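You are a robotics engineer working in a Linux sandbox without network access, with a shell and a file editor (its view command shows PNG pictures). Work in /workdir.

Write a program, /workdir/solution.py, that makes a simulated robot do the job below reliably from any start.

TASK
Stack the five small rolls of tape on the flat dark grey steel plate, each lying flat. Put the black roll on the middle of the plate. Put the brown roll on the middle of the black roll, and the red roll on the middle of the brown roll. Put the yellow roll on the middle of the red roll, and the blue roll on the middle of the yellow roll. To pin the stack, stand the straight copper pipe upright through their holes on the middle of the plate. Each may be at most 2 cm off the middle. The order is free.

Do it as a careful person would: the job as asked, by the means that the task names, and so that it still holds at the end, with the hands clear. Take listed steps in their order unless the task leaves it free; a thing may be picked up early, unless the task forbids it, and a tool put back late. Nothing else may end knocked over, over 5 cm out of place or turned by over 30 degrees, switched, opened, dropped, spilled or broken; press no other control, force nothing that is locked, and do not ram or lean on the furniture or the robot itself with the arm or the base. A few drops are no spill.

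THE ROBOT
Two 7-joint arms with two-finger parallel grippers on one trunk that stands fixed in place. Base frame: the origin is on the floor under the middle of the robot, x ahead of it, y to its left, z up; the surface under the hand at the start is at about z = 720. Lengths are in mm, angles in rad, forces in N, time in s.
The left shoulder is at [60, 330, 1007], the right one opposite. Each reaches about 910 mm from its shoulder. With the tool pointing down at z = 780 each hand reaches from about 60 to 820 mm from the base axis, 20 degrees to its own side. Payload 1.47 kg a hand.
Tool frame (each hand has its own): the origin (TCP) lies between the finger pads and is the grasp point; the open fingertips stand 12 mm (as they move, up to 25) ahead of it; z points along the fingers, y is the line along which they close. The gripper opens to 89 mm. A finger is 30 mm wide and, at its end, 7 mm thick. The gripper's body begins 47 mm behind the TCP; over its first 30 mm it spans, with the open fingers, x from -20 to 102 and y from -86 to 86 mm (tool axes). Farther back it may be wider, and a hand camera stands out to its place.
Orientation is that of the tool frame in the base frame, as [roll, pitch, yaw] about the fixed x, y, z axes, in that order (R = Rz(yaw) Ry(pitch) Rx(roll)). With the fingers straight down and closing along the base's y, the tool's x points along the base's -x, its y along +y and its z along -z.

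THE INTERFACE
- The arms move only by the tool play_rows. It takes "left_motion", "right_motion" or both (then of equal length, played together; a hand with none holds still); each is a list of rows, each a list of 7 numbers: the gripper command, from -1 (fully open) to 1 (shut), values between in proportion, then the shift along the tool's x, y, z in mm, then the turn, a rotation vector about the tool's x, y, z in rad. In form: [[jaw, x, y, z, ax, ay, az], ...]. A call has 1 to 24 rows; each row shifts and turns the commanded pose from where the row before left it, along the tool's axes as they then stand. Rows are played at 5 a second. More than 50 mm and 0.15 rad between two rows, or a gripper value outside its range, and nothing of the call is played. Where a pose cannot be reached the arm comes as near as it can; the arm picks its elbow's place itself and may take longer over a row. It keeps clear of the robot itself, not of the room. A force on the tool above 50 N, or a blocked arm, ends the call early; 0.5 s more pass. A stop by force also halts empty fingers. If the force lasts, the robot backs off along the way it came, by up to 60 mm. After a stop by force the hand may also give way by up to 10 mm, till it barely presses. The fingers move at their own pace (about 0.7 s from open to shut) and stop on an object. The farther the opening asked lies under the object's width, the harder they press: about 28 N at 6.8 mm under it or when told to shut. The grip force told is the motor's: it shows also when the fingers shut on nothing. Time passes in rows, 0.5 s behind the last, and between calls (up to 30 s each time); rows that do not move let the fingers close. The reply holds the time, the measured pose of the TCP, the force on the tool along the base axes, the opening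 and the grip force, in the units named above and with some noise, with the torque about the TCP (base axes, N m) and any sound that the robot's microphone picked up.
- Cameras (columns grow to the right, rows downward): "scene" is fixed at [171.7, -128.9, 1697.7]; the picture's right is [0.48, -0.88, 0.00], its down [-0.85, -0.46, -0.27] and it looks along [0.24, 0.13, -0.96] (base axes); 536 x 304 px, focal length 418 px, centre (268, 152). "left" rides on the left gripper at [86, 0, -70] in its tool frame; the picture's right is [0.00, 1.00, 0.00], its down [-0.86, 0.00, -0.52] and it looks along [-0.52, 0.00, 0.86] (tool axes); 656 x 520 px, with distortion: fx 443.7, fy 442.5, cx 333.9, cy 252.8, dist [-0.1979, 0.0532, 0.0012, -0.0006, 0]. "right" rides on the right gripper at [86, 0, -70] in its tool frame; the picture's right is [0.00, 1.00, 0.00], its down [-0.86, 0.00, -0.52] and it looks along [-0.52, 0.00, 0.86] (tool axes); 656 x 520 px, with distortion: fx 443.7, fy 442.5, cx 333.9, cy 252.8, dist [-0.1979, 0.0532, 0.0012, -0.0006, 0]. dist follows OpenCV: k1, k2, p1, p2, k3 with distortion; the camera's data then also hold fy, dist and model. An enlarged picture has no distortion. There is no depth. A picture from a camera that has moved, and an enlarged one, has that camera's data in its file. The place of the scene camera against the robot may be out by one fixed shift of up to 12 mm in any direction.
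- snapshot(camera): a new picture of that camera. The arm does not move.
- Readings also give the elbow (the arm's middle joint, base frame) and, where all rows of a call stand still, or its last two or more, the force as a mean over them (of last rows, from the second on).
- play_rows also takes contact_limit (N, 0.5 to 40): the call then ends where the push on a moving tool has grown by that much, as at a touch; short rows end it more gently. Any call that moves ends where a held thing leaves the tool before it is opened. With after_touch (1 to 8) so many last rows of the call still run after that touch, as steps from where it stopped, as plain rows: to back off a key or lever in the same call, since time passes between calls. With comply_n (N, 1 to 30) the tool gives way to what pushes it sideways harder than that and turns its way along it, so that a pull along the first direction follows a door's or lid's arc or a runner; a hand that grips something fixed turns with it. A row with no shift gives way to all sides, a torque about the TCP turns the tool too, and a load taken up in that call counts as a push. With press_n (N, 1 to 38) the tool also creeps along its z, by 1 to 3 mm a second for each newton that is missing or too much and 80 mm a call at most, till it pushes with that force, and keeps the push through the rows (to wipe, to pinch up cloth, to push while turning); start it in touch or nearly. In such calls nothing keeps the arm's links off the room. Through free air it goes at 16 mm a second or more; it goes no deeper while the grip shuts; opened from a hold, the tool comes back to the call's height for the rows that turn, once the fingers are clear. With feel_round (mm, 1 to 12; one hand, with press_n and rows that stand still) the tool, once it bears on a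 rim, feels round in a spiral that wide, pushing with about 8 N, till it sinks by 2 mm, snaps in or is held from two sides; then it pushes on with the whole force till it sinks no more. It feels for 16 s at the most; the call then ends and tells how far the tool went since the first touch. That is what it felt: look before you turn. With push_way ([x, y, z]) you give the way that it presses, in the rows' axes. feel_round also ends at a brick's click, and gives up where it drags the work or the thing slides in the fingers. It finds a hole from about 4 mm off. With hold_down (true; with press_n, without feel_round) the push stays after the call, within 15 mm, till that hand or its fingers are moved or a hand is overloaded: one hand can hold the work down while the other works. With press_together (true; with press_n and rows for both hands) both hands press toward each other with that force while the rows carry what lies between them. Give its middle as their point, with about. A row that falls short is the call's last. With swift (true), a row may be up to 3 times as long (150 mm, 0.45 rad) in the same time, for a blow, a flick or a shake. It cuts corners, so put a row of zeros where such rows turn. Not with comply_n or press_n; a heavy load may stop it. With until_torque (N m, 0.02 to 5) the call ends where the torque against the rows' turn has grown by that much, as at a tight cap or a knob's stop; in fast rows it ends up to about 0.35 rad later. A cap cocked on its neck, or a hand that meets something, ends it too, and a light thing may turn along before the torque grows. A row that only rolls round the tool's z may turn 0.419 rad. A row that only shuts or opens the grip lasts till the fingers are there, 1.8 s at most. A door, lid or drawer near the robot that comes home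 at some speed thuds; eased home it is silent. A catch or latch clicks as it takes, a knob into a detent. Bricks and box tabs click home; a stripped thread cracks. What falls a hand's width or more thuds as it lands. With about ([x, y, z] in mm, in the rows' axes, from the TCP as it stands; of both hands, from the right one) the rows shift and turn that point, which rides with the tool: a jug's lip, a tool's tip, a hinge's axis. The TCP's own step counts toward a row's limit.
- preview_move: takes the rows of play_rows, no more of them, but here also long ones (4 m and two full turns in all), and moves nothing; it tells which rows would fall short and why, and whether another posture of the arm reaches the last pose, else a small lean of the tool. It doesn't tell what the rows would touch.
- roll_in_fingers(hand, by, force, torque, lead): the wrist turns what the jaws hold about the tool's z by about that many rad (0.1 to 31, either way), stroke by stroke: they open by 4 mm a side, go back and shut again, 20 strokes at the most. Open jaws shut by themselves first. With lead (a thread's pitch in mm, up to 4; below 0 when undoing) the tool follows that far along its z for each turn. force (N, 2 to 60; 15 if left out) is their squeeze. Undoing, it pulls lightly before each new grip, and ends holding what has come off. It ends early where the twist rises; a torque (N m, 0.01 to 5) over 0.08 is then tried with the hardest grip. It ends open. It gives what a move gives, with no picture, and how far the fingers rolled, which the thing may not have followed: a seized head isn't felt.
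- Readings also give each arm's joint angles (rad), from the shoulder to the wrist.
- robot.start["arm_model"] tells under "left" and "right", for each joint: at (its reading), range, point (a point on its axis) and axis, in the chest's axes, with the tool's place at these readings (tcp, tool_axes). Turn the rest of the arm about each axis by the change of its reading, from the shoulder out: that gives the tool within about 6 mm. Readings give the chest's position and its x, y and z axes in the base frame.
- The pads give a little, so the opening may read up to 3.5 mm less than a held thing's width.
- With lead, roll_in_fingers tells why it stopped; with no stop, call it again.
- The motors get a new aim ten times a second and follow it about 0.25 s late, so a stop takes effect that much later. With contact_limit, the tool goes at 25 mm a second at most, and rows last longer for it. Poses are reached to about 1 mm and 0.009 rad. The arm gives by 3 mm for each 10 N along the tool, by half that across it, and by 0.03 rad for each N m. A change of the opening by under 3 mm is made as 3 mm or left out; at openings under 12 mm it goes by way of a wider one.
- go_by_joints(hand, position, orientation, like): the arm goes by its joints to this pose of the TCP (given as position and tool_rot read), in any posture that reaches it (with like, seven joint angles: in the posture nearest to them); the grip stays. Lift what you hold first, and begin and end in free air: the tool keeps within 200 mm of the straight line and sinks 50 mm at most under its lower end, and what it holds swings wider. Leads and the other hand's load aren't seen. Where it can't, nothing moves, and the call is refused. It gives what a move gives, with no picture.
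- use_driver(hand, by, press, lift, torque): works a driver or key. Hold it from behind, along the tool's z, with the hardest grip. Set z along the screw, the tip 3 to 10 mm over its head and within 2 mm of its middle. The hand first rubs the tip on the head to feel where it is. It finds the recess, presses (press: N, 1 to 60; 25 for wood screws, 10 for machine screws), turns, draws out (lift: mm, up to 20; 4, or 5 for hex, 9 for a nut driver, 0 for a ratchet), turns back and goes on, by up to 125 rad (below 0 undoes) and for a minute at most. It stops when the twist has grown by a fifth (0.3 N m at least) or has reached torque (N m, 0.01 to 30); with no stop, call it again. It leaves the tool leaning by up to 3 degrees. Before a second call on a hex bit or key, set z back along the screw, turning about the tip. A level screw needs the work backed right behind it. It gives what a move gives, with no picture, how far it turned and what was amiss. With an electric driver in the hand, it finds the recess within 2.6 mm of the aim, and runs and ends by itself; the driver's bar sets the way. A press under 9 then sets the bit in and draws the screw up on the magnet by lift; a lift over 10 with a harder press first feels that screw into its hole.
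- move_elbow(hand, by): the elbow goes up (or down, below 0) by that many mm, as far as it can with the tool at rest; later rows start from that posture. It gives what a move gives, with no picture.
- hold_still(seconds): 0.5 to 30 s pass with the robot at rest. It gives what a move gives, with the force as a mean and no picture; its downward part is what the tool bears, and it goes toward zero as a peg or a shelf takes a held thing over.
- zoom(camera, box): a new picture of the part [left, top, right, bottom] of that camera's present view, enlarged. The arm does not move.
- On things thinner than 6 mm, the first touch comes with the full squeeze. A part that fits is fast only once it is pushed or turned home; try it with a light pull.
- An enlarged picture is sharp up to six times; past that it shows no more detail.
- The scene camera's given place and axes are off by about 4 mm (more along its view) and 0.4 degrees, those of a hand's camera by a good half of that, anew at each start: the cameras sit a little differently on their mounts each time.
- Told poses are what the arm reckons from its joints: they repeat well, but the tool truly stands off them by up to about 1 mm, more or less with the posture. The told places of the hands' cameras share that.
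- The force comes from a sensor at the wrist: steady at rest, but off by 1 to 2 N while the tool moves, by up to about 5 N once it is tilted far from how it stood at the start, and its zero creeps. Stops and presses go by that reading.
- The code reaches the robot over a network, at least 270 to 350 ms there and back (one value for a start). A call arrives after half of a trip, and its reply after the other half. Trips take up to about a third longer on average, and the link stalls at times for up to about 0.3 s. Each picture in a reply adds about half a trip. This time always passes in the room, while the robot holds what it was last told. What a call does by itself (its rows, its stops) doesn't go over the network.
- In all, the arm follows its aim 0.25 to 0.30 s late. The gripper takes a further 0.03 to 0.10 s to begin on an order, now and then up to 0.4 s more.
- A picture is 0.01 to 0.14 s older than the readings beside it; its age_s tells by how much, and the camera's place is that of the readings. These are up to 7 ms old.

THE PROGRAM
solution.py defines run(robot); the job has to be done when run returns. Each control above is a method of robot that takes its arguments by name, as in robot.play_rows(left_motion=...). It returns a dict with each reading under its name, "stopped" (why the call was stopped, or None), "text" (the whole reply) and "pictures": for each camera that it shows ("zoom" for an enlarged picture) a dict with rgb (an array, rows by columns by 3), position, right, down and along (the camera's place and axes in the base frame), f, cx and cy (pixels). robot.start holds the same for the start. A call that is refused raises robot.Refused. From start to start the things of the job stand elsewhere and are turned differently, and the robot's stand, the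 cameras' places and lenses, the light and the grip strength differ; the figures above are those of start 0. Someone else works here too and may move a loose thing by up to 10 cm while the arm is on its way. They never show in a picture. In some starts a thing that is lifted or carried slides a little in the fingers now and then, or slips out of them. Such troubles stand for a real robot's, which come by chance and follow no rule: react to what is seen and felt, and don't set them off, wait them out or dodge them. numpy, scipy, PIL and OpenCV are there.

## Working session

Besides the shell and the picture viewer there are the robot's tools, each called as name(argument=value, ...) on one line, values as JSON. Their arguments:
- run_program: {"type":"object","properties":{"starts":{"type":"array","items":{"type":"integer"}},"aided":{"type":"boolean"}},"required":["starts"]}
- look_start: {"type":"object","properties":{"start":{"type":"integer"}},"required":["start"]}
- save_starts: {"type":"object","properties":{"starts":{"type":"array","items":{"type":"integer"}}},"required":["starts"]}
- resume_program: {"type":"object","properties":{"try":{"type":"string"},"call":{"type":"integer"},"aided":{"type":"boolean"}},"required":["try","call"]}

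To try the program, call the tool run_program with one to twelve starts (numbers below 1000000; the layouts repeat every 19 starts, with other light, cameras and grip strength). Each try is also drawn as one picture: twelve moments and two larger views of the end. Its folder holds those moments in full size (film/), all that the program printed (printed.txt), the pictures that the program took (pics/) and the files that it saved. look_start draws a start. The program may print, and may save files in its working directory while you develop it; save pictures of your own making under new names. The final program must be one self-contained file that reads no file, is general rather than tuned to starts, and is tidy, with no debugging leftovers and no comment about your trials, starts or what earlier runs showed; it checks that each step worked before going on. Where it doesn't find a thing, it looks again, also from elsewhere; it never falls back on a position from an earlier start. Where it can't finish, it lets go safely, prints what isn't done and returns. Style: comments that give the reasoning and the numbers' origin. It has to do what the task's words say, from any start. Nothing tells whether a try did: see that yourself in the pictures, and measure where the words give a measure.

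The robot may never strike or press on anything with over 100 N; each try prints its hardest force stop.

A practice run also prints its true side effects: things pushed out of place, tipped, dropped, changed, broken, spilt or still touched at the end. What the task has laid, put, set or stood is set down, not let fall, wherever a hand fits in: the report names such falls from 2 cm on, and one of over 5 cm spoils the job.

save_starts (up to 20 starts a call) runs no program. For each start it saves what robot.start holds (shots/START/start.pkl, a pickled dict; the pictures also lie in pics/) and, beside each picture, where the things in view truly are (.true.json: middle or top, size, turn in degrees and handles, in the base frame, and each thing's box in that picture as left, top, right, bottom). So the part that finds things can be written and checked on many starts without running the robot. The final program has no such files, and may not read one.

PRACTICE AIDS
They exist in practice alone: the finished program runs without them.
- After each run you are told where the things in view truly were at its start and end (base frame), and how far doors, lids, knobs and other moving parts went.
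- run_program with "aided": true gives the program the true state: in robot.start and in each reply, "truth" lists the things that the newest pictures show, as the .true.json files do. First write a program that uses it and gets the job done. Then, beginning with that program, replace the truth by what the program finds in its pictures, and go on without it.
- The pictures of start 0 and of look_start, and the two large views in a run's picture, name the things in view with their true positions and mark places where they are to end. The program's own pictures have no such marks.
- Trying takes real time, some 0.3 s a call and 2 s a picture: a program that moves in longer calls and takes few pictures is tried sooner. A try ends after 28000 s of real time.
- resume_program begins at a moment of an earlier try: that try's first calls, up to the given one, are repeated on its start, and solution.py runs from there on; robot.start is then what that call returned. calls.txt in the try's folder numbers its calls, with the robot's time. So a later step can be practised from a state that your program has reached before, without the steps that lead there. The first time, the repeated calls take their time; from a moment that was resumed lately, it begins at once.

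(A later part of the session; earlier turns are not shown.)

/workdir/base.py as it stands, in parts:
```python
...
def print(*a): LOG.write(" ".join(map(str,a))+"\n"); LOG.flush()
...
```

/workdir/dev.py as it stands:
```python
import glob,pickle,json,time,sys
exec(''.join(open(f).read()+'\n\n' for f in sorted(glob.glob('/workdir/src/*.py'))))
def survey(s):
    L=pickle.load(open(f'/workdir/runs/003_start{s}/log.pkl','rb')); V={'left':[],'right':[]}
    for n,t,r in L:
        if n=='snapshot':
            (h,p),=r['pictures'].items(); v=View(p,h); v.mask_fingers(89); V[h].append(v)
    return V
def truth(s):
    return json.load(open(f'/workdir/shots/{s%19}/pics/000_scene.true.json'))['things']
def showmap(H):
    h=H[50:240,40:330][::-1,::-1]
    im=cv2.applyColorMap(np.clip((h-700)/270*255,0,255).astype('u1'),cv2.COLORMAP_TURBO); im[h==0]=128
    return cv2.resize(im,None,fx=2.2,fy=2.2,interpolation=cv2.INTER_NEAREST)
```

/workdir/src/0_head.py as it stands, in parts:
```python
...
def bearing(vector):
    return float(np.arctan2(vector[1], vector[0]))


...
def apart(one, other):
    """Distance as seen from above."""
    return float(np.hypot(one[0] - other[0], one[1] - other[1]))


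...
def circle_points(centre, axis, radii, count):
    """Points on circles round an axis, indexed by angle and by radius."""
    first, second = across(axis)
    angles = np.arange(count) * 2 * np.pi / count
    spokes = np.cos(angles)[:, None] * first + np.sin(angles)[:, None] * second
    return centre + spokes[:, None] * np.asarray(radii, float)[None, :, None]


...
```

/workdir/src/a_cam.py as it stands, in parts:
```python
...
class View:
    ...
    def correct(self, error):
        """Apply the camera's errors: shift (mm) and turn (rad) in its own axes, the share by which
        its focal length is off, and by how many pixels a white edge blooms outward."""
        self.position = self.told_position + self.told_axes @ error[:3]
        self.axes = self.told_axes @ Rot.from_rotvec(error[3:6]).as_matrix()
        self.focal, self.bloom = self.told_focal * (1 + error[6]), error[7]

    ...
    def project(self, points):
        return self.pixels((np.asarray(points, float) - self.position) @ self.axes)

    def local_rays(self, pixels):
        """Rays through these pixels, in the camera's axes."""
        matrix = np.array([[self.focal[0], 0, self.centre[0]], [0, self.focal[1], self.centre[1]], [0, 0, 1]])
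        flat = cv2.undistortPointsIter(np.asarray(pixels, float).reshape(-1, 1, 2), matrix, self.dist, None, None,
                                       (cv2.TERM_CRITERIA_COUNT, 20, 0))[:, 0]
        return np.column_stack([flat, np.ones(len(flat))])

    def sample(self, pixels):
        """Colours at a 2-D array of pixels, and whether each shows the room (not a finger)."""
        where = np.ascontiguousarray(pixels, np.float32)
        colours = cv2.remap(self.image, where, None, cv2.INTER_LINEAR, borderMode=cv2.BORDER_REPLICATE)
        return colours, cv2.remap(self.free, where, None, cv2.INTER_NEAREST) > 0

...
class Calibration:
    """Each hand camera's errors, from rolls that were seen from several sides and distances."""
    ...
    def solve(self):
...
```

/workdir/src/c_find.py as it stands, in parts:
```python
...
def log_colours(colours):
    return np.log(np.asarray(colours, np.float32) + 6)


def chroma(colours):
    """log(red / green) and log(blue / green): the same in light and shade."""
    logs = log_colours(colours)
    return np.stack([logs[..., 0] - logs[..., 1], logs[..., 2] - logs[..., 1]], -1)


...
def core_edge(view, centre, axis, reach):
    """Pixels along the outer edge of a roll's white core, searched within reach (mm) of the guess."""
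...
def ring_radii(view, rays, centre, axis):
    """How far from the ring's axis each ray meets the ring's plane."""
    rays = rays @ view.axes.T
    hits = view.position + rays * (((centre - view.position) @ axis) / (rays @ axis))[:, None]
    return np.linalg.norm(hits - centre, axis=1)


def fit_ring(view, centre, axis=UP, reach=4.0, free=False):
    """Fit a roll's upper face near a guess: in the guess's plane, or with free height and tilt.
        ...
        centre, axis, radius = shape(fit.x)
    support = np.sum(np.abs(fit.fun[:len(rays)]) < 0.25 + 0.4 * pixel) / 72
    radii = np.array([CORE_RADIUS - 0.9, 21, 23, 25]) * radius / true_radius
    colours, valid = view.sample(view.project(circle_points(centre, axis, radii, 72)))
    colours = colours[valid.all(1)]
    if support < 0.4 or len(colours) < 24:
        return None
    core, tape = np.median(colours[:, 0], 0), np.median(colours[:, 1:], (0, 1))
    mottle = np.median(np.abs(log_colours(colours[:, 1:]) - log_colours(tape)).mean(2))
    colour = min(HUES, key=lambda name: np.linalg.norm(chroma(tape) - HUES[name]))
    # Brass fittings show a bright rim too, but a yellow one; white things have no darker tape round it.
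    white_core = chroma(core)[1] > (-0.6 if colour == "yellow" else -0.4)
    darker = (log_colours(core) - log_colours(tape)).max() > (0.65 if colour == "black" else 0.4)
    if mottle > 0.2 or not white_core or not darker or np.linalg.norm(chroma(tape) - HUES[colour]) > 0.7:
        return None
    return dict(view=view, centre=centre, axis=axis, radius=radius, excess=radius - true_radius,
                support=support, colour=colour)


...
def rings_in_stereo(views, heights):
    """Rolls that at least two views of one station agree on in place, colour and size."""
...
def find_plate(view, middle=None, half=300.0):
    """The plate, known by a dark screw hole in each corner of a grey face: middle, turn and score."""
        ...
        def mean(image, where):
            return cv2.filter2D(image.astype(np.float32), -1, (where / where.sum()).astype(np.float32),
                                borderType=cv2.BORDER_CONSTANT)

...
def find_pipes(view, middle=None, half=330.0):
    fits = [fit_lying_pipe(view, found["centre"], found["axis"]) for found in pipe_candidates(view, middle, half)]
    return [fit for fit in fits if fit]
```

```bash
cd /workdir && cat src/d_arms.py
```

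```text
# ------------------------------------------------------------------------------------ moving the arms

class Arms:
    """The robot's calls in terms of poses (position, tool axes) in the base frame."""

    # From the arm model: the wrist lies 247 mm behind the TCP and 76 mm off the tool's axis,
    # and at most 649 mm from the shoulder. The last 15 mm are left unused.
    FLANGE, WRIST_OFFSET, STRETCH = 247.0, 76.0, 634.0

    def __init__(self, robot):
        self.robot, self.reading = robot, robot.start
        chest, model = np.array(robot.start["chest position"]), robot.start["arm_model"]
        self.shoulder = {hand: chest + model[hand]["point"][0] for hand in HANDS}
        self.aim = {hand: self.pose(hand) for hand in HANDS}
        self.opening = {hand: FULL_OPENING for hand in HANDS}
        # The last joint can't pass the pose in which the camera faces the shoulder, so the
        # azimuth is counted on from outward (0), on the side where that joint stands now.
        self.azimuth = {}
        for hand in HANDS:
            twist = robot.start[hand + "_joint angles"][6] * np.sign(model[hand]["axis"][6][2])
            guess = self.outward(hand, self.aim[hand][0]) + twist
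            self.azimuth[hand] = guess + wrap(azimuth_of(self.aim[hand][1]) - guess)

    def pose(self, hand):
        return (np.array(self.reading[hand + "_position"], float),
                Rot.from_euler("xyz", self.reading[hand + "_tool_rot"]).as_matrix())

    def width(self, hand):
        return self.reading[hand + "_gripper_width"]

    def outward(self, hand, position):
        return bearing(position - self.shoulder[hand])

    def wrist(self, hand, position, axes):
        flange = position - self.FLANGE * axes[:, 2]
        back = self.shoulder[hand] - flange
        return flange + self.WRIST_OFFSET * unit(back - (back @ axes[:, 2]) * axes[:, 2])

    def reaches(self, hand, position, axes):
        # Nearer than 170 mm to the shoulder the arm would fold onto itself.
        return 170 < np.linalg.norm(self.wrist(hand, position, axes) - self.shoulder[hand]) < self.STRETCH

    def skin(self, hand, position, axes, shape):
        """Points on a shape that rides with the tool, and on the forearm; the elbow stands above that line."""
        wrist = self.wrist(hand, position, axes)
        back = unit(self.shoulder[hand] - wrist)
        return np.concatenate([position + shape @ axes.T, rod_points(wrist - 45 * back, wrist + 250 * back, 52, 20)])

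    def bones(self, hand, position, axes):
        """The middle line of the hand and the arm, to keep the two arms apart."""
        flange = position - self.FLANGE * axes[:, 2]
        return np.concatenate([np.linspace(position, flange, 9), [position + axes @ CAMERA_AT],
                               np.linspace(self.wrist(hand, position, axes), self.shoulder[hand], 14)])

    def rows(self, hand, path, step):
        """Rows that lead through a path's poses, at most step mm and 0.13 rad each (the limit is 0.15)."""
        jaw = float(np.clip(1 - 2 * self.opening[hand] / FULL_OPENING, -1, 1))
        rows, (position, axes) = [], self.aim[hand]
        for goal, goal_axes in path:
            turn = Rot.from_matrix(axes.T @ goal_axes).as_rotvec()
            count = int(np.ceil(max(np.linalg.norm(goal - position) / step, np.linalg.norm(turn) / 0.13, 1e-3)))
            for k in range(count):
                now = axes @ Rot.from_rotvec(turn * k / count).as_matrix()
                rows.append([jaw, *(now.T @ (goal - position) / count).tolist(), *(turn / count).tolist()])
            position, axes = goal, goal_axes
        return rows

    def play(self, paths, step=40.0, touch=None):
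        """Move one or both hands along their paths; with touch (N), stop at a push that strong.

        Returns whether all rows were played and the hands arrived."""
        rows = {hand: self.rows(hand, path, step) for hand, path in paths.items()}
        count = max(map(len, rows.values())) + (0 if touch else 1)  # a row at rest lets the arm settle
        for motion in rows.values():
            motion += [[motion[0][0]] + [0.0] * 6] * (count - len(motion))
        options = {"contact_limit": touch} if touch else {}
        for first in range(0, count, 24):
            motions = {hand + "_motion": motion[first:first + 24] for hand, motion in rows.items()}
            self.reading = self.robot.play_rows(**motions, **options)
            if self.reading["stopped"]:
                break
        done = not self.reading["stopped"]
        for hand, path in paths.items():
            (position, axes), (goal, goal_axes) = self.pose(hand), path[-1]
            arrived = np.linalg.norm(position - goal) < 6 and Rot.from_matrix(axes.T @ goal_axes).magnitude() < 0.05
            done = done and arrived
            # Rows go on from the commanded pose; after a stop that is about where the tool stands.
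            self.aim[hand] = (goal, goal_axes) if done else (position, axes)
            self.azimuth[hand] = self.unwound(hand, path, axes)
        return done

    def unwound(self, hand, path, axes):
        """The azimuth of these axes, counted on through the turns of the path that led there."""
        azimuths = np.unwrap([self.azimuth[hand]] + [azimuth_of(along) for _, along in path])
        nearest = azimuths[np.abs(wrap(azimuths - azimuth_of(axes))).argmin()]
        return nearest + wrap(azimuth_of(axes) - nearest)

    def shift(self, hand, by, step=40.0, touch=None):
        position, axes = self.aim[hand]
        return self.play({hand: [(position + by, axes)]}, step, touch)

    def trim(self, hand, position, axes):
        """Go to a pose near by as the readings see it, whatever lies between them and the commanded pose."""
        (aim, aim_axes), (now, now_axes) = self.aim[hand], self.pose(hand)
        return self.play({hand: [(aim + position - now, axes @ now_axes.T @ aim_axes)]}, 20.0)

    def grip(self, hand, opening):
        self.opening[hand] = opening
        self.reading = self.robot.play_rows(**{hand + "_motion": self.rows(hand, [self.aim[hand]], 1.0)})

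    def change_posture(self, hand, position, axes):
        """Go to a pose by the joints, for when rows have run into a joint's limit."""
        try:
            self.reading = self.robot.go_by_joints(hand=hand, position=position.tolist(),
                                                   orientation=Rot.from_matrix(axes).as_euler("xyz").tolist())
        except self.robot.Refused:
            return False
        self.aim[hand] = self.pose(hand)
        outward = self.outward(hand, position)
        self.azimuth[hand] = outward + wrap(azimuth_of(self.aim[hand][1]) - outward)
        return np.linalg.norm(self.aim[hand][0] - position) < 6

    def sweep(self, hand, position, axes):
        """Poses, about a row apart, straight from the commanded pose to this one, turning the open way round."""
        start, start_axes = self.aim[hand]
        outward = self.outward(hand, position)
        begin, end = self.azimuth[hand], outward + wrap(azimuth_of(axes) - outward)
        leans = [Rot.from_rotvec(-angle * UP) * Rot.from_matrix(m) for angle, m in ((begin, start_axes), (end, axes))]
        tip = (leans[0].inv() * leans[1]).as_rotvec()
        count = int(np.ceil(max(np.linalg.norm(position - start) / 36,
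                                np.hypot(end - begin, np.linalg.norm(tip)) / 0.12, 1)))
        return [(start + share * (position - start),
                 (Rot.from_rotvec((begin + share * (end - begin)) * UP) * leans[0] * Rot.from_rotvec(share * tip))
                 .as_matrix()) for share in np.linspace(0, 1, count + 1)]
```

```bash
cd /workdir && cat base.py solution.py | head -120; python3 -c "
import json
t=json.load(open('shots/4/pics/000_scene.true.json'))
for x in t['things']: print(x)
" | cut -c1-260
```

```text
import numpy as np, cv2, pickle, time
LOG=open("dbg.txt","w")
def print(*a): LOG.write(" ".join(map(str,a))+"\n"); LOG.flush()
from scipy.spatial.transform import Rotation as Rot
def unit(v): v=np.asarray(v,float); return v/np.linalg.norm(v)
def tool(az, lean):
    "tool axes: camera side (x) toward azimuth az; lean>0 tips the fingers toward the camera side"
    c,s=np.cos(az),np.sin(az)
    x0=np.array([c,s,0.]); z0=np.array([0,0,-1.])
    z=z0*np.cos(lean)+x0*np.sin(lean); x=x0*np.cos(lean)-z0*np.sin(lean)
    return np.column_stack([x,np.cross(z,x),z])
class B:
    def __init__(s,robot):
        s.r=robot; s.last=robot.start; s.jaw={'left':-1.,'right':-1.}; s.log=[]
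    def pose(s,h):
        return np.array(s.last[h+'_position']),Rot.from_euler('xyz',s.last[h+'_tool_rot']).as_matrix()
    def rows(s,h,p,R,step=40,turn=0.13,start=None):
        p0,R0=start or s.pose(h); rv=Rot.from_matrix(R0.T@R).as_rotvec()
        n=int(max(1,np.ceil(np.linalg.norm(p-p0)/step),np.ceil(np.linalg.norm(rv)/turn)))
        out=[]
        for i in range(n):
            Ri=R0@Rot.from_rotvec(rv*i/n).as_matrix()
            out.append([s.jaw[h],*map(float,Ri.T@(p-p0)/n),*map(float,rv/n)])
        return out
    def call(s,name,tag='',**k):
        t=time.time(); r=getattr(s.r,name)(**k)
        if 'left_position' in r: s.last=r
        s.log.append((name,tag,r))
        r.get('stopped') and print(name,tag,'STOP',r.get('stopped'))
        return r
    def move(s,h,p,R,tag='',step=40,**k):
        p=np.array(p,float); rows=s.rows(h,p,R,step)
        for i in range(0,len(rows),24):
            r=s.call('play_rows',tag,**{h+'_motion':rows[i:i+24]},**k)
        q,Q=s.pose(h); print('   err',np.round(q-p,1),np.round(Rot.from_matrix(Q.T@R).as_rotvec(),3),r[h+'_joint angles'],r[h+'_contact_force'])
        return r
    def joints(s,h,p,R,tag='',**k):
        r=s.call('go_by_joints',tag,hand=h,position=[float(v) for v in p],orientation=[float(v) for v in Rot.from_matrix(R).as_euler('xyz')],**k)
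        q,Q=s.pose(h); print('   err',np.round(q-p,1),np.round(Rot.from_matrix(Q.T@R).as_rotvec(),3),r[h+'_joint angles'],r[h+'_contact_force'])
        return r
    def grip(s,h,j,tag=''):
        s.jaw[h]=j; r=s.call('play_rows',tag,**{h+'_motion':[[j,0,0,0,0,0,0]]})
        print('   width',r[h+'_gripper_width'],r[h+'_grip_force']); return r
    def snap(s,c,tag=''): return s.call('snapshot',tag,camera=c)
    def save(s): pickle.dump(s.log,open('log.pkl','wb'))
import numpy as np, cv2, pickle, time
LOG=open("dbg.txt","w")
def print(*a): LOG.write(" ".join(map(str,a))+"\n"); LOG.flush()
from scipy.spatial.transform import Rotation as Rot
def unit(v): v=np.asarray(v,float); return v/np.linalg.norm(v)
def tool(az, lean):
    "tool axes: camera side (x) toward azimuth az; lean>0 tips the fingers toward the camera side"
    c,s=np.cos(az),np.sin(az)
    x0=np.array([c,s,0.]); z0=np.array([0,0,-1.])
    z=z0*np.cos(lean)+x0*np.sin(lean); x=x0*np.cos(lean)-z0*np.sin(lean)
    return np.column_stack([x,np.cross(z,x),z])
class B:
    def __init__(s,robot):
        s.r=robot; s.last=robot.start; s.jaw={'left':-1.,'right':-1.}; s.log=[]
    def pose(s,h):
        return np.array(s.last[h+'_position']),Rot.from_euler('xyz',s.last[h+'_tool_rot']).as_matrix()
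    def rows(s,h,p,R,step=40,turn=0.13,start=None):
        p0,R0=start or s.pose(h); rv=Rot.from_matrix(R0.T@R).as_rotvec()
        n=int(max(1,np.ceil(np.linalg.norm(p-p0)/step),np.ceil(np.linalg.norm(rv)/turn)))
        out=[]
        for i in range(n):
            Ri=R0@Rot.from_rotvec(rv*i/n).as_matrix()
            out.append([s.jaw[h],*map(float,Ri.T@(p-p0)/n),*map(float,rv/n)])
        return out
    def call(s,name,tag='',**k):
        t=time.time(); r=getattr(s.r,name)(**k)
        if 'left_position' in r: s.last=r
        s.log.append((name,tag,r))
        r.get('stopped') and print(name,tag,'STOP',r.get('stopped'))
        return r
    def move(s,h,p,R,tag='',step=40,**k):
        p=np.array(p,float); rows=s.rows(h,p,R,step)
        for i in range(0,len(rows),24):
            r=s.call('play_rows',tag,**{h+'_motion':rows[i:i+24]},**k)
        q,Q=s.pose(h); print('   err',np.round(q-p,1),np.round(Rot.from_matrix(Q.T@R).as_rotvec(),3),r[h+'_joint angles'],r[h+'_contact_force'])
        return r
    def joints(s,h,p,R,tag='',**k):
        r=s.call('go_by_joints',tag,hand=h,position=[float(v) for v in p],orientation=[float(v) for v in Rot.from_matrix(R).as_euler('xyz')],**k)
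        q,Q=s.pose(h); print('   err',np.round(q-p,1),np.round(Rot.from_matrix(Q.T@R).as_rotvec(),3),r[h+'_joint angles'],r[h+'_contact_force'])
        return r
    def grip(s,h,j,tag=''):
        s.jaw[h]=j; r=s.call('play_rows',tag,**{h+'_motion':[[j,0,0,0,0,0,0]]})
        print('   width',r[h+'_gripper_width'],r[h+'_grip_force']); return r
    def snap(s,c,tag=''): return s.call('snapshot',tag,camera=c)
    def save(s): pickle.dump(s.log,open('log.pkl','wb'))
def run(robot):
    b=B(robot); D=np.radians; h='left'
    def rel(tag):
        p,R=b.pose(h); c=b.snap(h,tag)['pictures'][h]
        print(tag,p,np.round(b.last[h+'_tool_rot'],3),'cam',(R.T@(c['position']-p)).round(2),(R.T@c['along']).round(4))
    try:
        p,R=b.pose(h); b.move(h,[p[0],p[1],1040],R)
        b.move(h,[450,200,1030],tool(D(-90),D(20))); b.move(h,[400,100,1000],tool(D(0),D(50))); rel('a')
        for i in range(2): b.call('play_rows',left_motion=[[-1,0,0,0,0,0,0]]*2); rel('z')
        for i in range(5): b.call('play_rows',left_motion=[[-1,0,0.5,0,0,0,0]]); print(b.pose(h)[0])
        for i in range(3): b.call('play_rows',left_motion=[[-1,0,-0.5,0,0,0,0]]); print(b.pose(h)[0])
        c=[t for t in robot.start['truth'] if 'joint' in t['name']][0]['centre']
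        g=np.array([c[0]-60-1.5,c[1],720+28.5]); R=tool(0,D(50))
        b.jaw[h]=0.0
        b.move(h,g+[0,0,90],R); rel('hover'); b.move(h,g+[0,0,25],R); rel('low'); print(b.last['left_elbow'])
        b.move(h,g,R,step=3,contact_limit=4); b.grip(h,1); rel('grip')
        b.move(h,g+[0,0,60],R); rel('lift')
        b.move(h,[480,80,950],R); b.move(h,[520,80,980],tool(0,D(-40))); rel('up')
        b.move(h,[600,0,975],tool(D(50),D(-40))); b.move(h,[650,-80,975],tool(D(100),D(-40))); rel('there'); print(b.last['left_elbow'])
        p,R=b.pose('right'); b.move('right',[400,-330,1040],R); R=tool(D(190),D(-15))
        cam=np.array([650,-80,872])+320*np.array([np.cos(D(190))*np.cos(D(44)),np.sin(D(190))*np.cos(D(44)),np.sin(D(44))])
        b.move('right',cam-R@[86,0,-70],R); r=b.snap('right','obs'); print([t for t in r['truth'] if 'joint' in t['name']])
        b.move(h,[650,-80,855],tool(D(100),D(-40))); b.move(h,[650,-80,845],tool(D(100),D(-40)),step=1,contact_limit=3); print(b.last['text'][:300]); b.grip(h,0)
        r=b.snap('right','end'); print([t for t in r['truth'] if 'joint' in t['name']])
    finally: b.save()
{'name': 'insulating tape', 'centre': [400.0, -322.0, 729.0], 'size': [58.0, 58.0, 18.0], 'yaw': -40.0, 'tilt': 0, 'foot_top_z': [720.0, 738.0], 'box': [312, 233, 334, 256]}
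{'name': 'steel wall plate', 'centre': [651.0, -86.0, 726.0], 'size': [140.0, 120.0, 12.0], 'yaw': -2.0, 'tilt': 0, 'foot_top_z': [720.0, 732.0], 'box': [343, 108, 404, 162]}
{'name': 'insulating tape', 'centre': [679.0, 188.0, 729.0], 'size': [58.0, 58.0, 18.0], 'yaw': -25.0, 'tilt': 0, 'foot_top_z': [720.0, 738.0], 'box': [338, 40, 356, 60]}
{'name': 'insulating tape', 'centre': [514.0, -268.0, 729.0], 'size': [58.0, 58.0, 18.0], 'yaw': -42.0, 'tilt': 0, 'foot_top_z': [720.0, 738.0], 'box': [343, 200, 365, 222]}
{'name': 'insulating tape', 'centre': [525.0, 98.0, 729.0], 'size': [58.0, 58.0, 18.0], 'yaw': -27.0, 'tilt': 0, 'foot_top_z': [720.0, 738.0], 'box': [300, 82, 320, 102]}
{'name': 'insulating tape', 'centre': [382.0, -196.0, 729.0], 'size': [58.0, 58.0, 18.0], 'yaw': -130.0, 'tilt': 0, 'foot_top_z': [720.0, 738.0], 'box': [289, 192, 311, 213]}
{'name': 'copper joint', 'centre': [393.0, 70.0, 731.0], 'size': [22.0, 22.0, 120.0], 'yaw': -90.0, 'tilt': 90, 'foot_top_z': [720.0, 742.0], 'box': [251, 105, 292, 125]}
{'name': 'additive bottle', 'centre': [539.0, -381.0, 805.0], 'size': [102.0, 62.0, 171.0], 'yaw': -132.0, 'tilt': 0, 'foot_top_z': [720.0, 891.0], 'box': [364, 227, 389, 272]}
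{'name': 'duct tape', 'centre': [480.0, -20.0, 743.0], 'size': [80.0, 80.0, 45.0], 'yaw': -125.0, 'tilt': 0, 'foot_top_z': [720.0, 765.0], 'box': [296, 116, 326, 147]}
{'name': 'large waste socket', 'centre': [570.0, 270.0, 768.0], 'size': [52.0, 52.0, 95.0], 'yaw': -152.0, 'tilt': 0, 'foot_top_z': [720.0, 815.0], 'box': [295, 22, 301, 46]}
{'name': 'flux tin', 'centre': [710.0, -280.0, 835.0], 'size': [61.0, 61.0, 70.0], 'yaw': -130.0, 'tilt': 0, 'foot_top_z': [800.0, 870.0], 'box': [421, 173, 459, 193]}
{'name': 'large brass nipple', 'centre': [420.0, 245.0, 745.0], 'size': [35.0, 35.0, 50.0], 'yaw': -30.0, 'tilt': 0, 'foot_top_z': [720.0, 770.0], 'box': [253, 48, 266, 66]}
{'name': 'medium brass nipple', 'centre': [480.0, 270.0, 740.0], 'size': [27.0, 27.0, 40.0], 'yaw': 10.0, 'tilt': 0, 'foot_top_z': [720.0, 760.0], 'box': [270, 38, 281, 49]}
{'name': 'additive bottle', 'centre': [449.0, -471.0, 805.0], 'size': [102.0, 62.0, 171.0], 'yaw': -132.0, 'tilt': 0, 'foot_top_z': [720.0, 891.0], 'box': [346, 271, 393, 304]}
{'name': 'brass elbow', 'centre': [395.0, -70.0, 735.0], 'size': [57.0, 57.0, 30.0], 'yaw': -134.0, 'tilt': 0, 'foot_top_z': [720.0, 750.0], 'box': [275, 148, 302, 167]}
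{'name': 'large brass nipple', 'centre': [400.0, 290.0, 745.0], 'size': [35.0, 35.0, 50.0], 'yaw': -50.0, 'tilt': 0, 'foot_top_z': [720.0, 770.0], 'box': [242, 37, 255, 56]}
```

```bash
cd /workdir && cat > t_survey.py <<'EOF'
exec(open('dev.py').read())
for s in map(int,sys.argv[1:]):
    V=survey(s); T=truth(s)
    rolls=[t for t in T if t['name']=='insulating tape']
    t0=time.time()
    cal=Calibration(); found=[]
    for h in HANDS:
        for k in range(0,12,3):
            found+=rings_in_stereo(V[h][k:k+3],[738.])
    print('start',s,'rings',round(time.time()-t0,1),'s',[(f['colour'],f['centre'].round(0).tolist(),len(f['rings'])) for f in found])
    for f in found:
        for r in f['rings']: cal.add(r,f['colour'],738.)
    t0=time.time(); cal.solve(); print(' cal',round(time.time()-t0,2),{h:np.round(cal.error[h]*[1,1,1,57.3,57.3,57.3,100,1],2).tolist() for h in HANDS})
    for h in HANDS:
        for v in V[h]: v.correct(cal.error[h])
    tr=[np.array(t.get('centre',t.get('middle'))) for t in rolls]
    for c in ORDER:
        P=[fit_ring(r['view'],[*f['centre'][:2],738.],reach=8) for f in found if f['colour']==c for r in f['rings']]
        P=np.array([p['centre'] for p in P if p])
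        if len(P):
            m=P.mean(0); e=min(tr,key=lambda t:apart(t,m)); print('  ',c,len(P),(m-e)[:2].round(1),P.std(0)[:2].round(2))
        else: print('  ',c,'MISSING')
    t0=time.time()
    pl=[p for h in HANDS for v in V[h][::3]+V[h][1::3] if (p:=find_plate(v))]
    tp=[t for t in T if 'plate' in t['name']][0]
    print(' plate',round(time.time()-t0,1),tp.get('centre'),tp.get('yaw'),[(p['centre'][:2].round(0).tolist(),round(np.degrees(p['turn'])),round(p['score'],1)) for p in pl])
    t0=time.time()
    pp=[p for h in HANDS for v in V[h][::3]+V[h][1::3] for p in find_pipes(v)]
    tp=[t for t in T if 'copper joint' in t['name']]
    print(' pipe',round(time.time()-t0,1),[(t.get('centre'),t.get('yaw')) for t in tp],[(p['centre'][:2].round(1).tolist(),round(np.degrees(bearing(p['axis'])),1)) for p in pp])
EOF
python3 t_survey.py 9 4 10
```

```text
start 9 rings 5.3 s [('blue', [438.0, -233.0, 742.0], 2), ('yellow', [664.0, 218.0, 744.0], 2), ('brown', [692.0, 94.0, 744.0], 3), ('yellow', [664.0, 216.0, 744.0], 3), ('brown', [693.0, 95.0, 743.0], 3), ('yellow', [665.0, 217.0, 742.0], 3), ('yellow', [666.0, 218.0, 741.0], 2), ('black', [391.0, -329.0, 741.0], 3), ('blue', [431.0, -236.0, 741.0], 3), ('red', [677.0, -397.0, 740.0], 2), ('red', [676.0, -397.0, 740.0], 3), ('blue', [430.0, -235.0, 738.0], 3), ('red', [676.0, -398.0, 740.0], 2), ('brown', [686.0, 92.0, 741.0], 3), ('blue', [431.0, -236.0, 741.0], 3), ('black', [391.0, -329.0, 742.0], 3), ('blue', [431.0, -236.0, 742.0], 3), ('red', [675.0, -396.0, 743.0], 2), ('brown', [686.0, 92.0, 741.0], 2)]
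 cal 0.02 {'left': [-0.46, 0.96, 0.92, -0.63, 0.14, 0.27, 0.6, 0.36], 'right': [0.45, -1.09, 0.83, -0.01, -0.18, -0.08, 0.51, 0.13]}
   black 6 [-0.1 -0.2] [0.08 0.12]
   brown 11 [-0.3  0.2] [0.22 0.23]
   red 9 [-0.1  0.3] [0.2  0.15]
   yellow 10 [0.2 0.2] [0.25 0.24]
   blue 14 [-0.1 -0.1] [0.21 0.2 ]
 plate 1.0 [659.0, -62.0, 726.0] -95.0 [([658.0, -61.0], 86, 3.9), ([659.0, -62.0], 86, 3.9), ([659.0, -62.0], 86, 3.9), ([776.0, -135.0], 130, 2.4), ([659.0, -63.0], 86, 3.9)]
 pipe 9.9 [([393.0, 70.0, 731.0], -90.0)] [([394.4, 70.1], np.float64(-0.2)), ([394.5, 70.8], np.float64(0.0)), ([393.4, 70.6], np.float64(-0.1)), ([394.9, 71.3], np.float64(0.5))]
start 4 rings 4.8 s [('blue', [382.0, -197.0, 742.0], 3), ('yellow', [526.0, 96.0, 743.0], 3), ('brown', [680.0, 186.0, 743.0], 3), ('yellow', [526.0, 97.0, 742.0], 3), ('brown', [680.0, 187.0, 743.0], 3), ('yellow', [525.0, 97.0, 744.0], 3), ('brown', [678.0, 187.0, 745.0], 2), ('black', [401.0, -322.0, 740.0], 3), ('red', [515.0, -268.0, 739.0], 3), ('blue', [383.0, -196.0, 740.0], 3), ('red', [515.0, -268.0, 740.0], 3), ('brown', [680.0, 189.0, 739.0], 3), ('red', [516.0, -269.0, 739.0], 3), ('blue', [383.0, -197.0, 739.0], 3), ('black', [401.0, -323.0, 740.0], 3), ('yellow', [526.0, 99.0, 738.0], 3)]
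 cal 0.02 {'left': [-1.26, 0.08, 1.11, 0.04, 0.01, -0.15, 0.74, 0.36], 'right': [1.19, 0.01, 0.74, -0.05, -0.18, 0.05, 0.48, 0.16]}
   black 6 [0.7 0. ] [0.08 0.15]
   brown 11 [ 1.  -0.3] [0.13 0.24]
   red 9 [ 0.7 -0. ] [0.14 0.14]
   yellow 12 [ 0.8 -0.1] [0.12 0.25]
   blue 9 [0.7 0.1] [0.15 0.24]
 plate 0.8 [651.0, -86.0, 726.0] -2.0 [([652.0, -86.0], 178, 3.9), ([652.0, -86.0], 178, 3.9), ([652.0, -88.0], 178, 3.8), ([652.0, -86.0], 178, 3.9), ([652.0, -87.0], 178, 3.0), ([652.0, -87.0], 178, 3.9)]
 pipe 10.1 [([393.0, 70.0, 731.0], -90.0)] [([395.7, 68.8], np.float64(-0.2)), ([395.7, 71.5], np.float64(0.3)), ([393.9, 70.1], np.float64(0.3)), ([395.7, 71.4], np.float64(0.0))]
start 10 rings 4.9 s [('yellow', [546.0, 88.0, 739.0], 3), ('blue', [446.0, -232.0, 737.0], 2), ('yellow', [546.0, 88.0, 739.0], 3), ('yellow', [546.0, 87.0, 739.0], 3), ('black', [431.0, -384.0, 741.0], 3), ('blue', [445.0, -232.0, 741.0], 3), ('red', [608.0, -294.0, 741.0], 3), ('black', [431.0, -385.0, 742.0], 3), ('red', [609.0, -295.0, 741.0], 3), ('blue', [445.0, -233.0, 741.0], 3), ('red', [610.0, -295.0, 744.0], 3), ('blue', [447.0, -233.0, 743.0], 3), ('black', [432.0, -384.0, 743.0], 3), ('yellow', [545.0, 86.0, 739.0], 3), ('blue', [446.0, -232.0, 742.0], 3), ('red', [609.0, -294.0, 742.0], 3)]
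 cal 0.01 {'left': [1.1, -0.53, 0.49, -0.08, -0.17, -0.06, 0.29, 0.51], 'right': [-0.82, 0.09, 0.91, 0.03, -0.3, 0.27, 0.58, 0.31]}
   black 9 [-0.9  0.8] [0.15 0.18]
   brown MISSING
   red 12 [-1.1  0.6] [0.21 0.14]
   yellow 12 [-1.   0.2] [0.2  0.17]
   blue 14 [-0.9  0.6] [0.17 0.19]
 plate 0.8 [693.0, -72.0, 726.0] 33.0 [([692.0, -72.0], 34, 3.8), ([691.0, -71.0], 34, 3.8), ([691.0, -72.0], 34, 2.9), ([692.0, -72.0], 34, 3.9), ([691.0, -73.0], 34, 2.9), ([692.0, -72.0], 34, 3.9)]
 pipe 9.9 [([443.0, 20.0, 731.0], -90.0)] [([443.6, 19.9], np.float64(-0.2)), ([443.6, 19.8], np.float64(-0.8)), ([444.4, 20.6], np.float64(0.0)), ([442.6, 19.2], np.float64(-0.4)), ([444.2, 20.1], np.float64(-0.8)), ([445.6, 19.7], np.float64(-0.2)), ([443.9, 19.4], np.float64(0.1)), ([443.1, 18.7], np.float64(-0.4)), ([443.7, 19.7], np.float64(-0.4))]
```

```bash
cd /workdir && python3 t_survey.py 17 5 12 | cut -c1-700; python3 - <<'EOF'
exec(open('dev.py').read())
print([ (t['name'],t['centre']) for t in truth(10) if 'insul' in t['name']])
V=survey(10)
ims=[V['left'][k].rgb for k in (3,6,7,9)]
cv2.imwrite('pics/s10_left.png',np.vstack([np.hstack(ims[:2]),np.hstack(ims[2:])])[:,:,::-1])
EOF
```

```text
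start 17 rings 5.0 s [('red', [587.0, -225.0, 742.0], 2), ('yellow', [520.0, 144.0, 741.0], 3), ('blue', [454.0, -160.0, 742.0], 3), ('brown', [753.0, 154.0, 744.0], 3), ('yellow', [520.0, 144.0, 746.0], 3), ('red', [586.0, -223.0, 744.0], 2), ('brown', [752.0, 154.0, 744.0], 3), ('yellow', [518.0, 144.0, 744.0], 3), ('black', [470.0, -307.0, 740.0], 3), ('red', [590.0, -221.0, 740.0], 3), ('blue', [457.0, -158.0, 739.0], 3), ('black', [469.0, -308.0, 741.0], 3), ('red', [589.0, -222.0, 741.0], 3), ('brown', [753.0, 155.0, 741.0], 3), ('red', [590.0, -223.0, 741.0], 3), ('blue', [457.0, -160.0, 739.0], 3), ('yellow', [520.0, 143.0, 742.0], 2), ('black', [470.0, -307.0, 742.0], 3), ('blue', [
 cal 0.01 {'left': [-0.05, -0.01, 1.74, 0.22, -0.06, -0.29, 1.09, 0.37], 'right': [0.28, -0.25, 0.96, -0.11, -0.09, 0.25, 0.69, 0.09]}
   black 9 [2.  2.3] [0.24 0.2 ]
   brown 9 [2.7 1.9] [0.15 0.33]
   red 16 [2.  2.2] [0.35 0.31]
   yellow 14 [2.6 2.5] [0.22 0.27]
   blue 12 [2.1 2.5] [0.26 0.28]
 plate 1.1 [696.0, -40.0, 726.0] -102.0 [([699.0, -38.0], 78, 3.9), ([699.0, -37.0], 78, 3.9), ([698.0, -38.0], 78, 3.9), ([699.0, -38.0], 78, 3.9)]
 pipe 9.8 [([443.0, 70.0, 731.0], -90.0)] [([446.8, 72.5], np.float64(0.0)), ([447.4, 72.4], np.float64(-0.6)), ([447.0, 73.7], np.float64(-0.6)), ([446.2, 72.6], np.float64(-0.0)), ([447.2, 72.7], np.float64(-1.2)), ([446.5, 72.5], np.float64(-0.1)), ([446.6, 72.1], np.float64(-0.2))]
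start 5 rings 4.8 s [('red', [518.0, -218.0, 741.0], 3), ('blue', [433.0, -173.0, 741.0], 3), ('yellow', [542.0, 151.0, 742.0], 3), ('red', [518.0, -217.0, 742.0], 3), ('yellow', [542.0, 151.0, 742.0], 3), ('yellow', [541.0, 150.0, 739.0], 2), ('yellow', [542.0, 151.0, 741.0], 3), ('black', [431.0, -314.0, 741.0], 3), ('blue', [435.0, -171.0, 742.0], 3), ('red', [520.0, -215.0, 742.0], 3), ('black', [431.0, -315.0, 741.0], 3), ('red', [521.0, -216.0, 741.0], 3), ('red', [521.0, -216.0, 741.0], 2), ('blue', [436.0, -171.0, 742.0], 3), ('yellow', [543.0, 154.0, 740.0], 2), ('black', [431.0, -314.0, 742.0], 3), ('red', [521.0, -215.0, 742.0], 3), ('blue', [436.0, -170.0, 743.0], 3), ('yellow', 
 cal 0.02 {'left': [-1.2, -0.95, 0.97, -0.0, 0.0, -0.11, 0.6, 0.34], 'right': [1.29, 1.02, 0.85, -0.02, -0.03, 0.15, 0.56, 0.28]}
   black 9 [1.7 1.6] [0.15 0.11]
   brown MISSING
   red 17 [1.6 1.6] [0.15 0.21]
   yellow 16 [1.6 1.2] [0.16 0.19]
   blue 12 [1.7 1.5] [0.15 0.16]
 plate 1.0 [645.0, 5.0, 726.0] 150.0 [([647.0, 7.0], 150, 3.8), ([646.0, 8.0], 150, 2.8), ([646.0, 6.0], 150, 2.9), ([647.0, 6.0], 150, 3.9), ([647.0, 6.0], 150, 3.9), ([646.0, 7.0], 150, 3.9), ([646.0, 5.0], 150, 2.9)]
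 pipe 10.2 [([393.0, 70.0, 731.0], -90.0)] [([396.4, 70.9], np.float64(-0.6)), ([396.5, 72.0], np.float64(0.5)), ([394.8, 70.5], np.float64(-0.2)), ([396.6, 72.2], np.float64(-0.7))]
start 12 rings 4.6 s [('red', [459.0, -218.0, 734.0], 3), ('brown', [579.0, 181.0, 735.0], 3), ('yellow', [473.0, 162.0, 734.0], 3), ('blue', [328.0, -164.0, 733.0], 2), ('brown', [578.0, 181.0, 734.0], 3), ('yellow', [472.0, 162.0, 733.0], 3), ('brown', [578.0, 181.0, 733.0], 3), ('yellow', [472.0, 162.0, 733.0], 2), ('yellow', [473.0, 163.0, 735.0], 3), ('brown', [579.0, 182.0, 735.0], 3), ('black', [363.0, -327.0, 733.0], 3), ('red', [458.0, -216.0, 733.0], 3), ('red', [458.0, -217.0, 735.0], 3), ('red', [458.0, -217.0, 733.0], 3), ('brown', [579.0, 184.0, 733.0], 3), ('red', [458.0, -216.0, 732.0], 3), ('brown', [579.0, 185.0, 732.0], 3), ('yellow', [472.0, 165.0, 733.0], 3), ('blue', [3
 cal 0.01 {'left': [-0.67, -0.37, -1.19, -0.12, 0.17, 0.05, -0.72, 0.1], 'right': [1.16, 0.56, -1.24, -0.01, 0.14, 0.1, -0.8, 0.24]}
   black 5 [ 0.7 -2.5] [0.22 0.1 ]
   brown 18 [ 0.4 -1.1] [0.5  0.35]
   red 15 [ 0.7 -2.6] [0.23 0.4 ]
   yellow 14 [ 0.2 -1.2] [0.41 0.29]
   blue 5 [ 0.3 -2.4] [0.19 0.15]
 plate 0.8 [603.0, 5.0, 726.0] -7.0 [([603.0, 4.0], 174, 3.9), ([604.0, 3.0], 174, 3.9), ([604.0, 3.0], 174, 3.9), ([604.0, 2.0], 172, 3.8), ([604.0, 2.0], 174, 3.8), ([603.0, 3.0], 174, 3.9)]
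 pipe 9.3 [([343.0, 70.0, 731.0], -90.0)] [([345.2, 67.3], np.float64(0.2)), ([344.1, 67.7], np.float64(-0.0))]
[('insulating tape', [432.0, -382.0, 729.0]), ('insulating tape', [711.0, 143.0, 729.0]), ('insulating tape', [610.0, -293.0, 729.0]), ('insulating tape', [547.0, 88.0, 729.0]), ('insulating tape', [447.0, -230.0, 729.0])]
```

View /workdir/pics/s10_left.png

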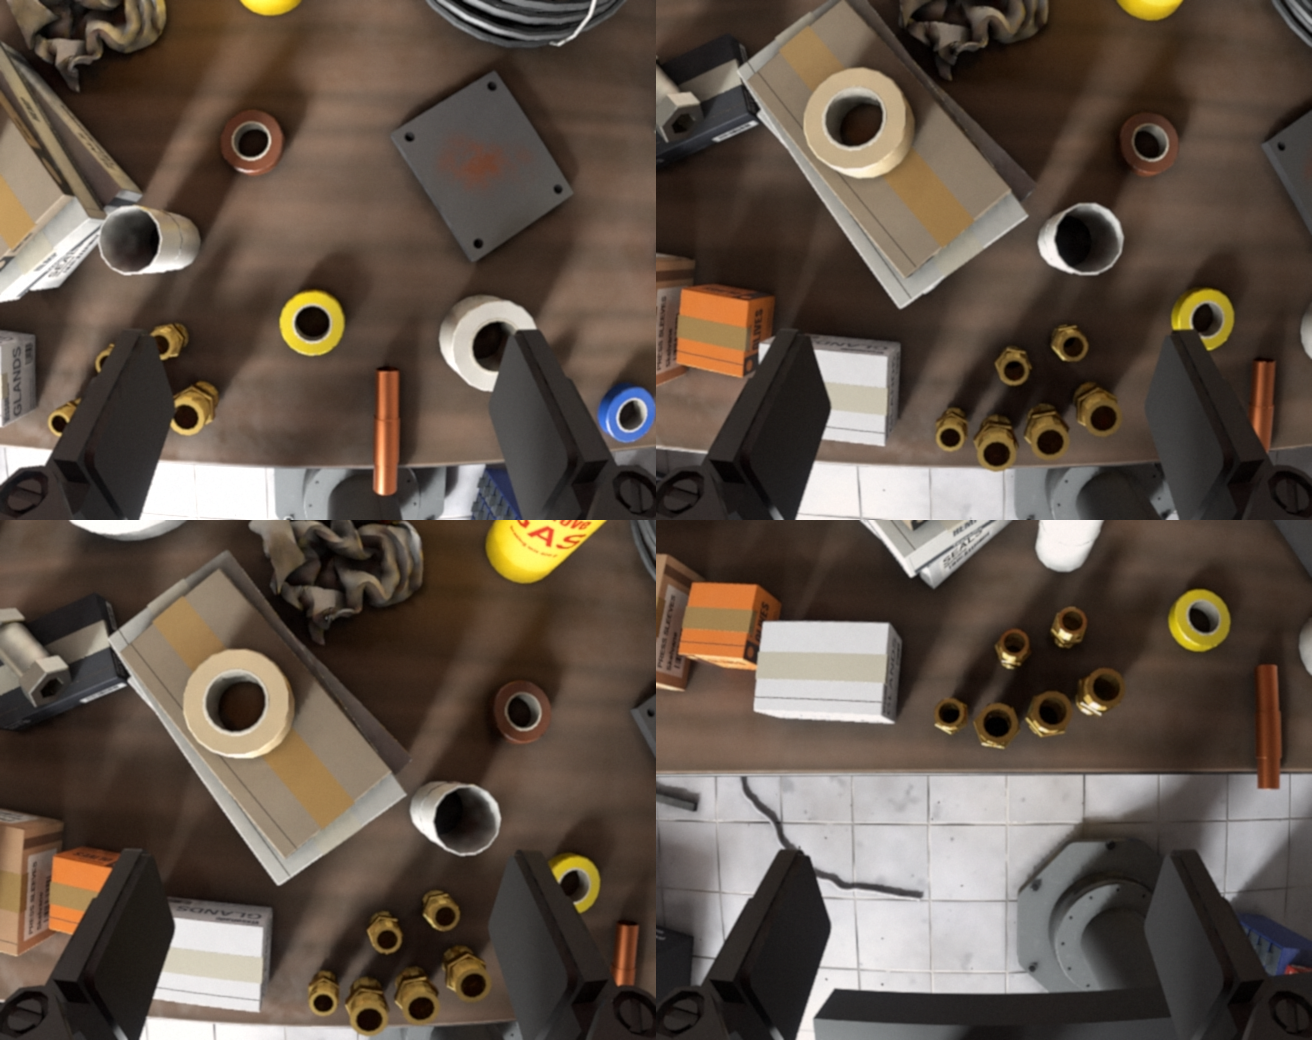

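```bash
cd /workdir && cat > t_col.py <<'EOF'
exec(open('dev.py').read())
for s in (9,4,10,17,5,12):
    V=survey(s); T=truth(s)
    tr=[np.array(t['centre']) for t in T if t['name']=='insulating tape']
    for c,p in zip(ORDER,tr):
        out=[]
        for h in HANDS:
            for v in V[h]:
                p=np.array([*p[:2],738.]); 
                # free fit without filters
                centre=p.copy(); ok=True
                for w in (9,2.5,1.5):
                    e=core_edge(v,centre,UP,w)
                    if len(e)<50: ok=False;break
                    rays=v.local_rays(e)
                    f=least_squares(lambda x:ring_radii(v,rays,centre+[x[0],x[1],0],UP)-CORE_RADIUS-x[2],np.zeros(3),loss='cauchy',f_scale=w/6)
                    centre=centre+[*f.x[:2],0]; rad=CORE_RADIUS+f.x[2]
                if not ok or np.mean(np.abs(f.fun)<.6)<.8 or abs(f.x[2])>1.5: continue
                col,val=v.sample(v.project(circle_points(centre,UP,np.array([CORE_RADIUS-.9,21,23,25])*rad/CORE_RADIUS,72)))
                col=col[val.all(1)]
                core,tape=np.median(col[:,0],0),np.median(col[:,1:],(0,1))
                mottle=np.median(np.abs(log_colours(col[:,1:])-log_colours(tape)).mean(2))
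                out.append([*chroma(tape),chroma(core)[1],(log_colours(core)-log_colours(tape)).max(),mottle,*tape])
        o=np.array(out)
        if len(o): print(s,c,len(o),'min',o.min(0).round(2).tolist(),'max',o.max(0).round(2).tolist())
EOF
python3 t_col.py | sed 's/\.[0-9]\{6,\}/&/' | python3 -c "
import sys,re
for l in sys.stdin: print(re.sub(r'(\d\.\d\d)\d+',r'\1',l),end='')"
```

```text
9 black 6 min [0.10, -0.09, -0.09, 1.12, 0.05, 49.95, 44.43, 40.66] max [0.12, -0.05, -0.07, 1.29, 0.07, 62.61, 55.75, 51.29]
9 brown 9 min [0.43, -0.28, -0.07, 0.93, 0.01, 133.19, 79.30, 59.24] max [0.5, -0.25, -0.05, 1.10, 0.03, 178.33, 112.37, 85.19]
9 red 7 min [0.95, -0.07, -0.07, 0.88, 0.05, 142.63, 48.02, 44.40] max [1.15, -0.05, -0.05, 1.21, 0.05, 206.14, 71.48, 67.01]
9 yellow 11 min [0.23, -1.55, -0.46, 0.66, 0.05, 158.5, 120.5, 24.94] max [0.25, -1.04, -0.37, 1.15, 0.10, 226.30, 177.88, 40.72]
9 blue 12 min [-0.40, 0.47, 0.00, 0.88, 0.01, 54.59, 81.43, 149.11] max [-0.27, 0.57, 0.07, 1.20, 0.03, 89.36, 129.58, 225.49]
4 black 7 min [0.05, -0.07, -0.10, 1.08, 0.05, 37.95, 34.0, 30.87] max [0.10, -0.05, -0.07, 1.24, 0.07, 50.0, 46.00, 42.0]
4 brown 10 min [0.31, -0.34, -0.17, 0.55, 0.05, 70.65, 41.04, 27.11] max [0.52, -0.18, -0.14, 1.09, 0.18, 92.20, 65.01, 53.11]
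4 red 9 min [1.00, -0.14, -0.10, 0.99, 0.02, 138.27, 41.02, 35.59] max [1.16, -0.07, -0.09, 1.14, 0.05, 182.52, 62.04, 57.0]
4 yellow 12 min [0.11, -1.54, -0.31, 0.94, 0.05, 139.72, 121.09, 22.84] max [0.17, -1.22, -0.27, 1.25, 0.09, 207.39, 183.77, 48.86]
4 blue 10 min [-0.43, 0.46, 0.02, 0.74, 0.02, 40.70, 66.12, 127.87] max [-0.23, 0.62, 0.10, 1.19, 0.03, 75.0, 97.0, 167.02]
10 black 9 min [0.00, -0.10, -0.10, 0.95, 0.03, 35.40, 33.97, 30.78] max [0.05, -0.05, -0.07, 1.21, 0.09, 55.40, 54.5, 51.11]
10 brown 9 min [0.38, -0.33, -0.12, 0.81, 0.20, 76.58, 47.04, 32.22] max [0.47, -0.27, -0.10, 1.10, 0.28, 101.11, 61.95, 44.40]
10 red 12 min [0.88, -0.10, -0.10, 0.77, 0.03, 118.08, 38.02, 34.54] max [1.11, -0.07, -0.05, 1.10, 0.05, 226.11, 74.76, 67.77]
10 yellow 12 min [0.10, -1.50, -0.36, 0.88, 0.07, 159.08, 140.60, 29.30] max [0.14, -1.26, -0.34, 1.20, 0.10, 230.66, 203.16, 51.72]
10 blue 13 min [-0.5, 0.47, 0.05, 0.76, 0.02, 40.45, 69.26, 132.97] max [-0.34, 0.61, 0.10, 1.15, 0.05, 79.51, 123.62, 221.58]
17 black 9 min [0.01, -0.05, -0.05, 1.20, 0.05, 37.43, 35.11, 33.33] max [0.05, -0.0, -0.05, 1.37, 0.09, 48.43, 46.68, 46.13]
17 brown 9 min [0.37, -0.30, -0.07, 1.04, 0.10, 85.52, 55.54, 44.56] max [0.44, -0.20, -0.05, 1.17, 0.12, 117.58, 72.47, 53.86]
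17 red 16 min [0.95, -0.05, -0.05, 0.91, 0.02, 113.30, 38.90, 37.22] max [1.14, -0.01, -0.02, 1.24, 0.05, 183.96, 56.25, 54.47]
17 yellow 14 min [0.05, -1.37, -0.27, 0.87, 0.03, 161.83, 152.25, 35.95] max [0.12, -1.10, -0.20, 1.20, 0.07, 241.92, 214.33, 67.38]
17 blue 12 min [-0.51, 0.61, 0.05, 1.04, 0.02, 36.54, 61.61, 124.63] max [-0.41, 0.67, 0.12, 1.29, 0.05, 60.75, 95.84, 182.05]
5 black 9 min [0.02, -0.10, -0.10, 0.93, 0.07, 37.25, 33.88, 29.78] max [0.09, -0.02, -0.07, 1.25, 0.10, 51.33, 49.84, 48.15]
5 brown 14 min [0.33, -0.30, -0.11, 0.67, 0.05, 56.97, 37.38, 28.31] max [0.46, -0.20, -0.07, 1.12, 0.27, 93.44, 63.84, 49.74]
5 red 13 min [1.01, -0.10, -0.09, 0.93, 0.03, 117.88, 36.79, 32.86] max [1.17, -0.05, -0.05, 1.12, 0.05, 162.13, 53.68, 49.91]
5 yellow 15 min [0.03, -1.45, -0.36, 0.83, 0.02, 145.94, 137.86, 28.19] max [0.12, -1.21, -0.23, 1.24, 0.05, 221.02, 212.30, 59.36]
5 blue 13 min [-0.52, 0.47, 0.03, 0.70, 0.02, 31.73, 57.86, 114.66] max [-0.28, 0.63, 0.09, 1.15, 0.05, 69.79, 93.83, 164.61]
12 black 5 min [0.05, -0.14, -0.14, 1.09, 0.05, 41.74, 38.65, 32.68] max [0.07, -0.11, -0.12, 1.23, 0.05, 56.20, 52.65, 45.34]
12 brown 17 min [0.41, -0.37, -0.14, 0.93, 0.05, 97.76, 56.5, 37.06] max [0.54, -0.30, -0.09, 1.26, 0.09, 137.91, 86.0, 62.33]
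12 red 13 min [0.94, -0.17, -0.12, 0.88, 0.02, 154.24, 44.79, 36.97] max [1.14, -0.10, -0.09, 1.20, 0.05, 211.17, 69.01, 59.63]
12 yellow 13 min [0.07, -1.59, -0.37, 0.69, 0.02, 193.77, 166.03, 29.20] max [0.15, -0.88, -0.23, 1.41, 0.07, 254.53, 237.13, 93.81]
12 blue 4 min [-0.46, 0.52, 0.0, 1.11, 0.03, 52.81, 86.65, 153.78] max [-0.41, 0.55, 0.01, 1.13, 0.03, 62.34, 98.72, 174.38]
```

```bash
cd /workdir && python3 - <<'EOF'
import re
p='src/c_find.py'; s=open(p).read()
s=s.replace("mottle = np.median(np.abs(log_colours(colours[:, 1:]) - log_colours(tape)).mean(2))","mottle = np.median(np.abs(chroma(colours[:, 1:]) - chroma(tape)).mean(2))")
s=s.replace("if mottle > 0.2 or","if mottle > 0.16 or")
open(p,'w').write(s)
p='t_col.py'; s=open(p).read()
s=s.replace("np.abs(log_colours(col[:,1:])-log_colours(tape))","np.abs(chroma(col[:,1:])-chroma(tape))").replace("print(s,c,len(o),'min',o.min(0).round(2).tolist(),'max',o.max(0).round(2).tolist())","print(s,c,'%.2f'%o[:,4].max(),end=' | ')")
open(p,'w').write(s)
EOF
python3 t_col.py; echo; python3 - <<'EOF'
import pickle,numpy as np
s=pickle.load(open('/workdir/shots/0/start.pkl','rb'))
for h in ('left','right'):
    m=s['arm_model'][h]; print(h,{k:np.round(v,2).tolist() for k,v in m.items()})
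print([k for k in s])
EOF
```

```text
9 black 0.01 | 9 brown 0.03 | 9 red 0.04 | 9 yellow 0.09 | 9 blue 0.04 | 4 black 0.01 | 4 brown 0.06 | 4 red 0.05 | 4 yellow 0.09 | 4 blue 0.04 | 10 black 0.02 | 10 brown 0.05 | 10 red 0.05 | 10 yellow 0.07 | 10 blue 0.05 | 17 black 0.02 | 17 brown 0.04 | 17 red 0.05 | 17 yellow 0.07 | 17 blue 0.05 | 5 black 0.02 | 5 brown 0.05 | 5 red 0.05 | 5 yellow 0.08 | 5 blue 0.05 | 12 black 0.02 | 12 brown 0.05 | 12 red 0.05 | 12 yellow 0.08 | 12 blue 0.05 | Traceback (most recent call last):
  File "<stdin>", line 4, in <module>
    return _wrapfunc(a, 'round', decimals=decimals, out=out)
    return _wrapit(obj, method, *args, **kwds)
    result = getattr(arr, method)(*args, **kwds)
numpy._core._exceptions._UFuncOutputCastingError: Cannot cast ufunc 'multiply' output from dtype('float64') to dtype('bool') with casting rule 'same_kind'
```

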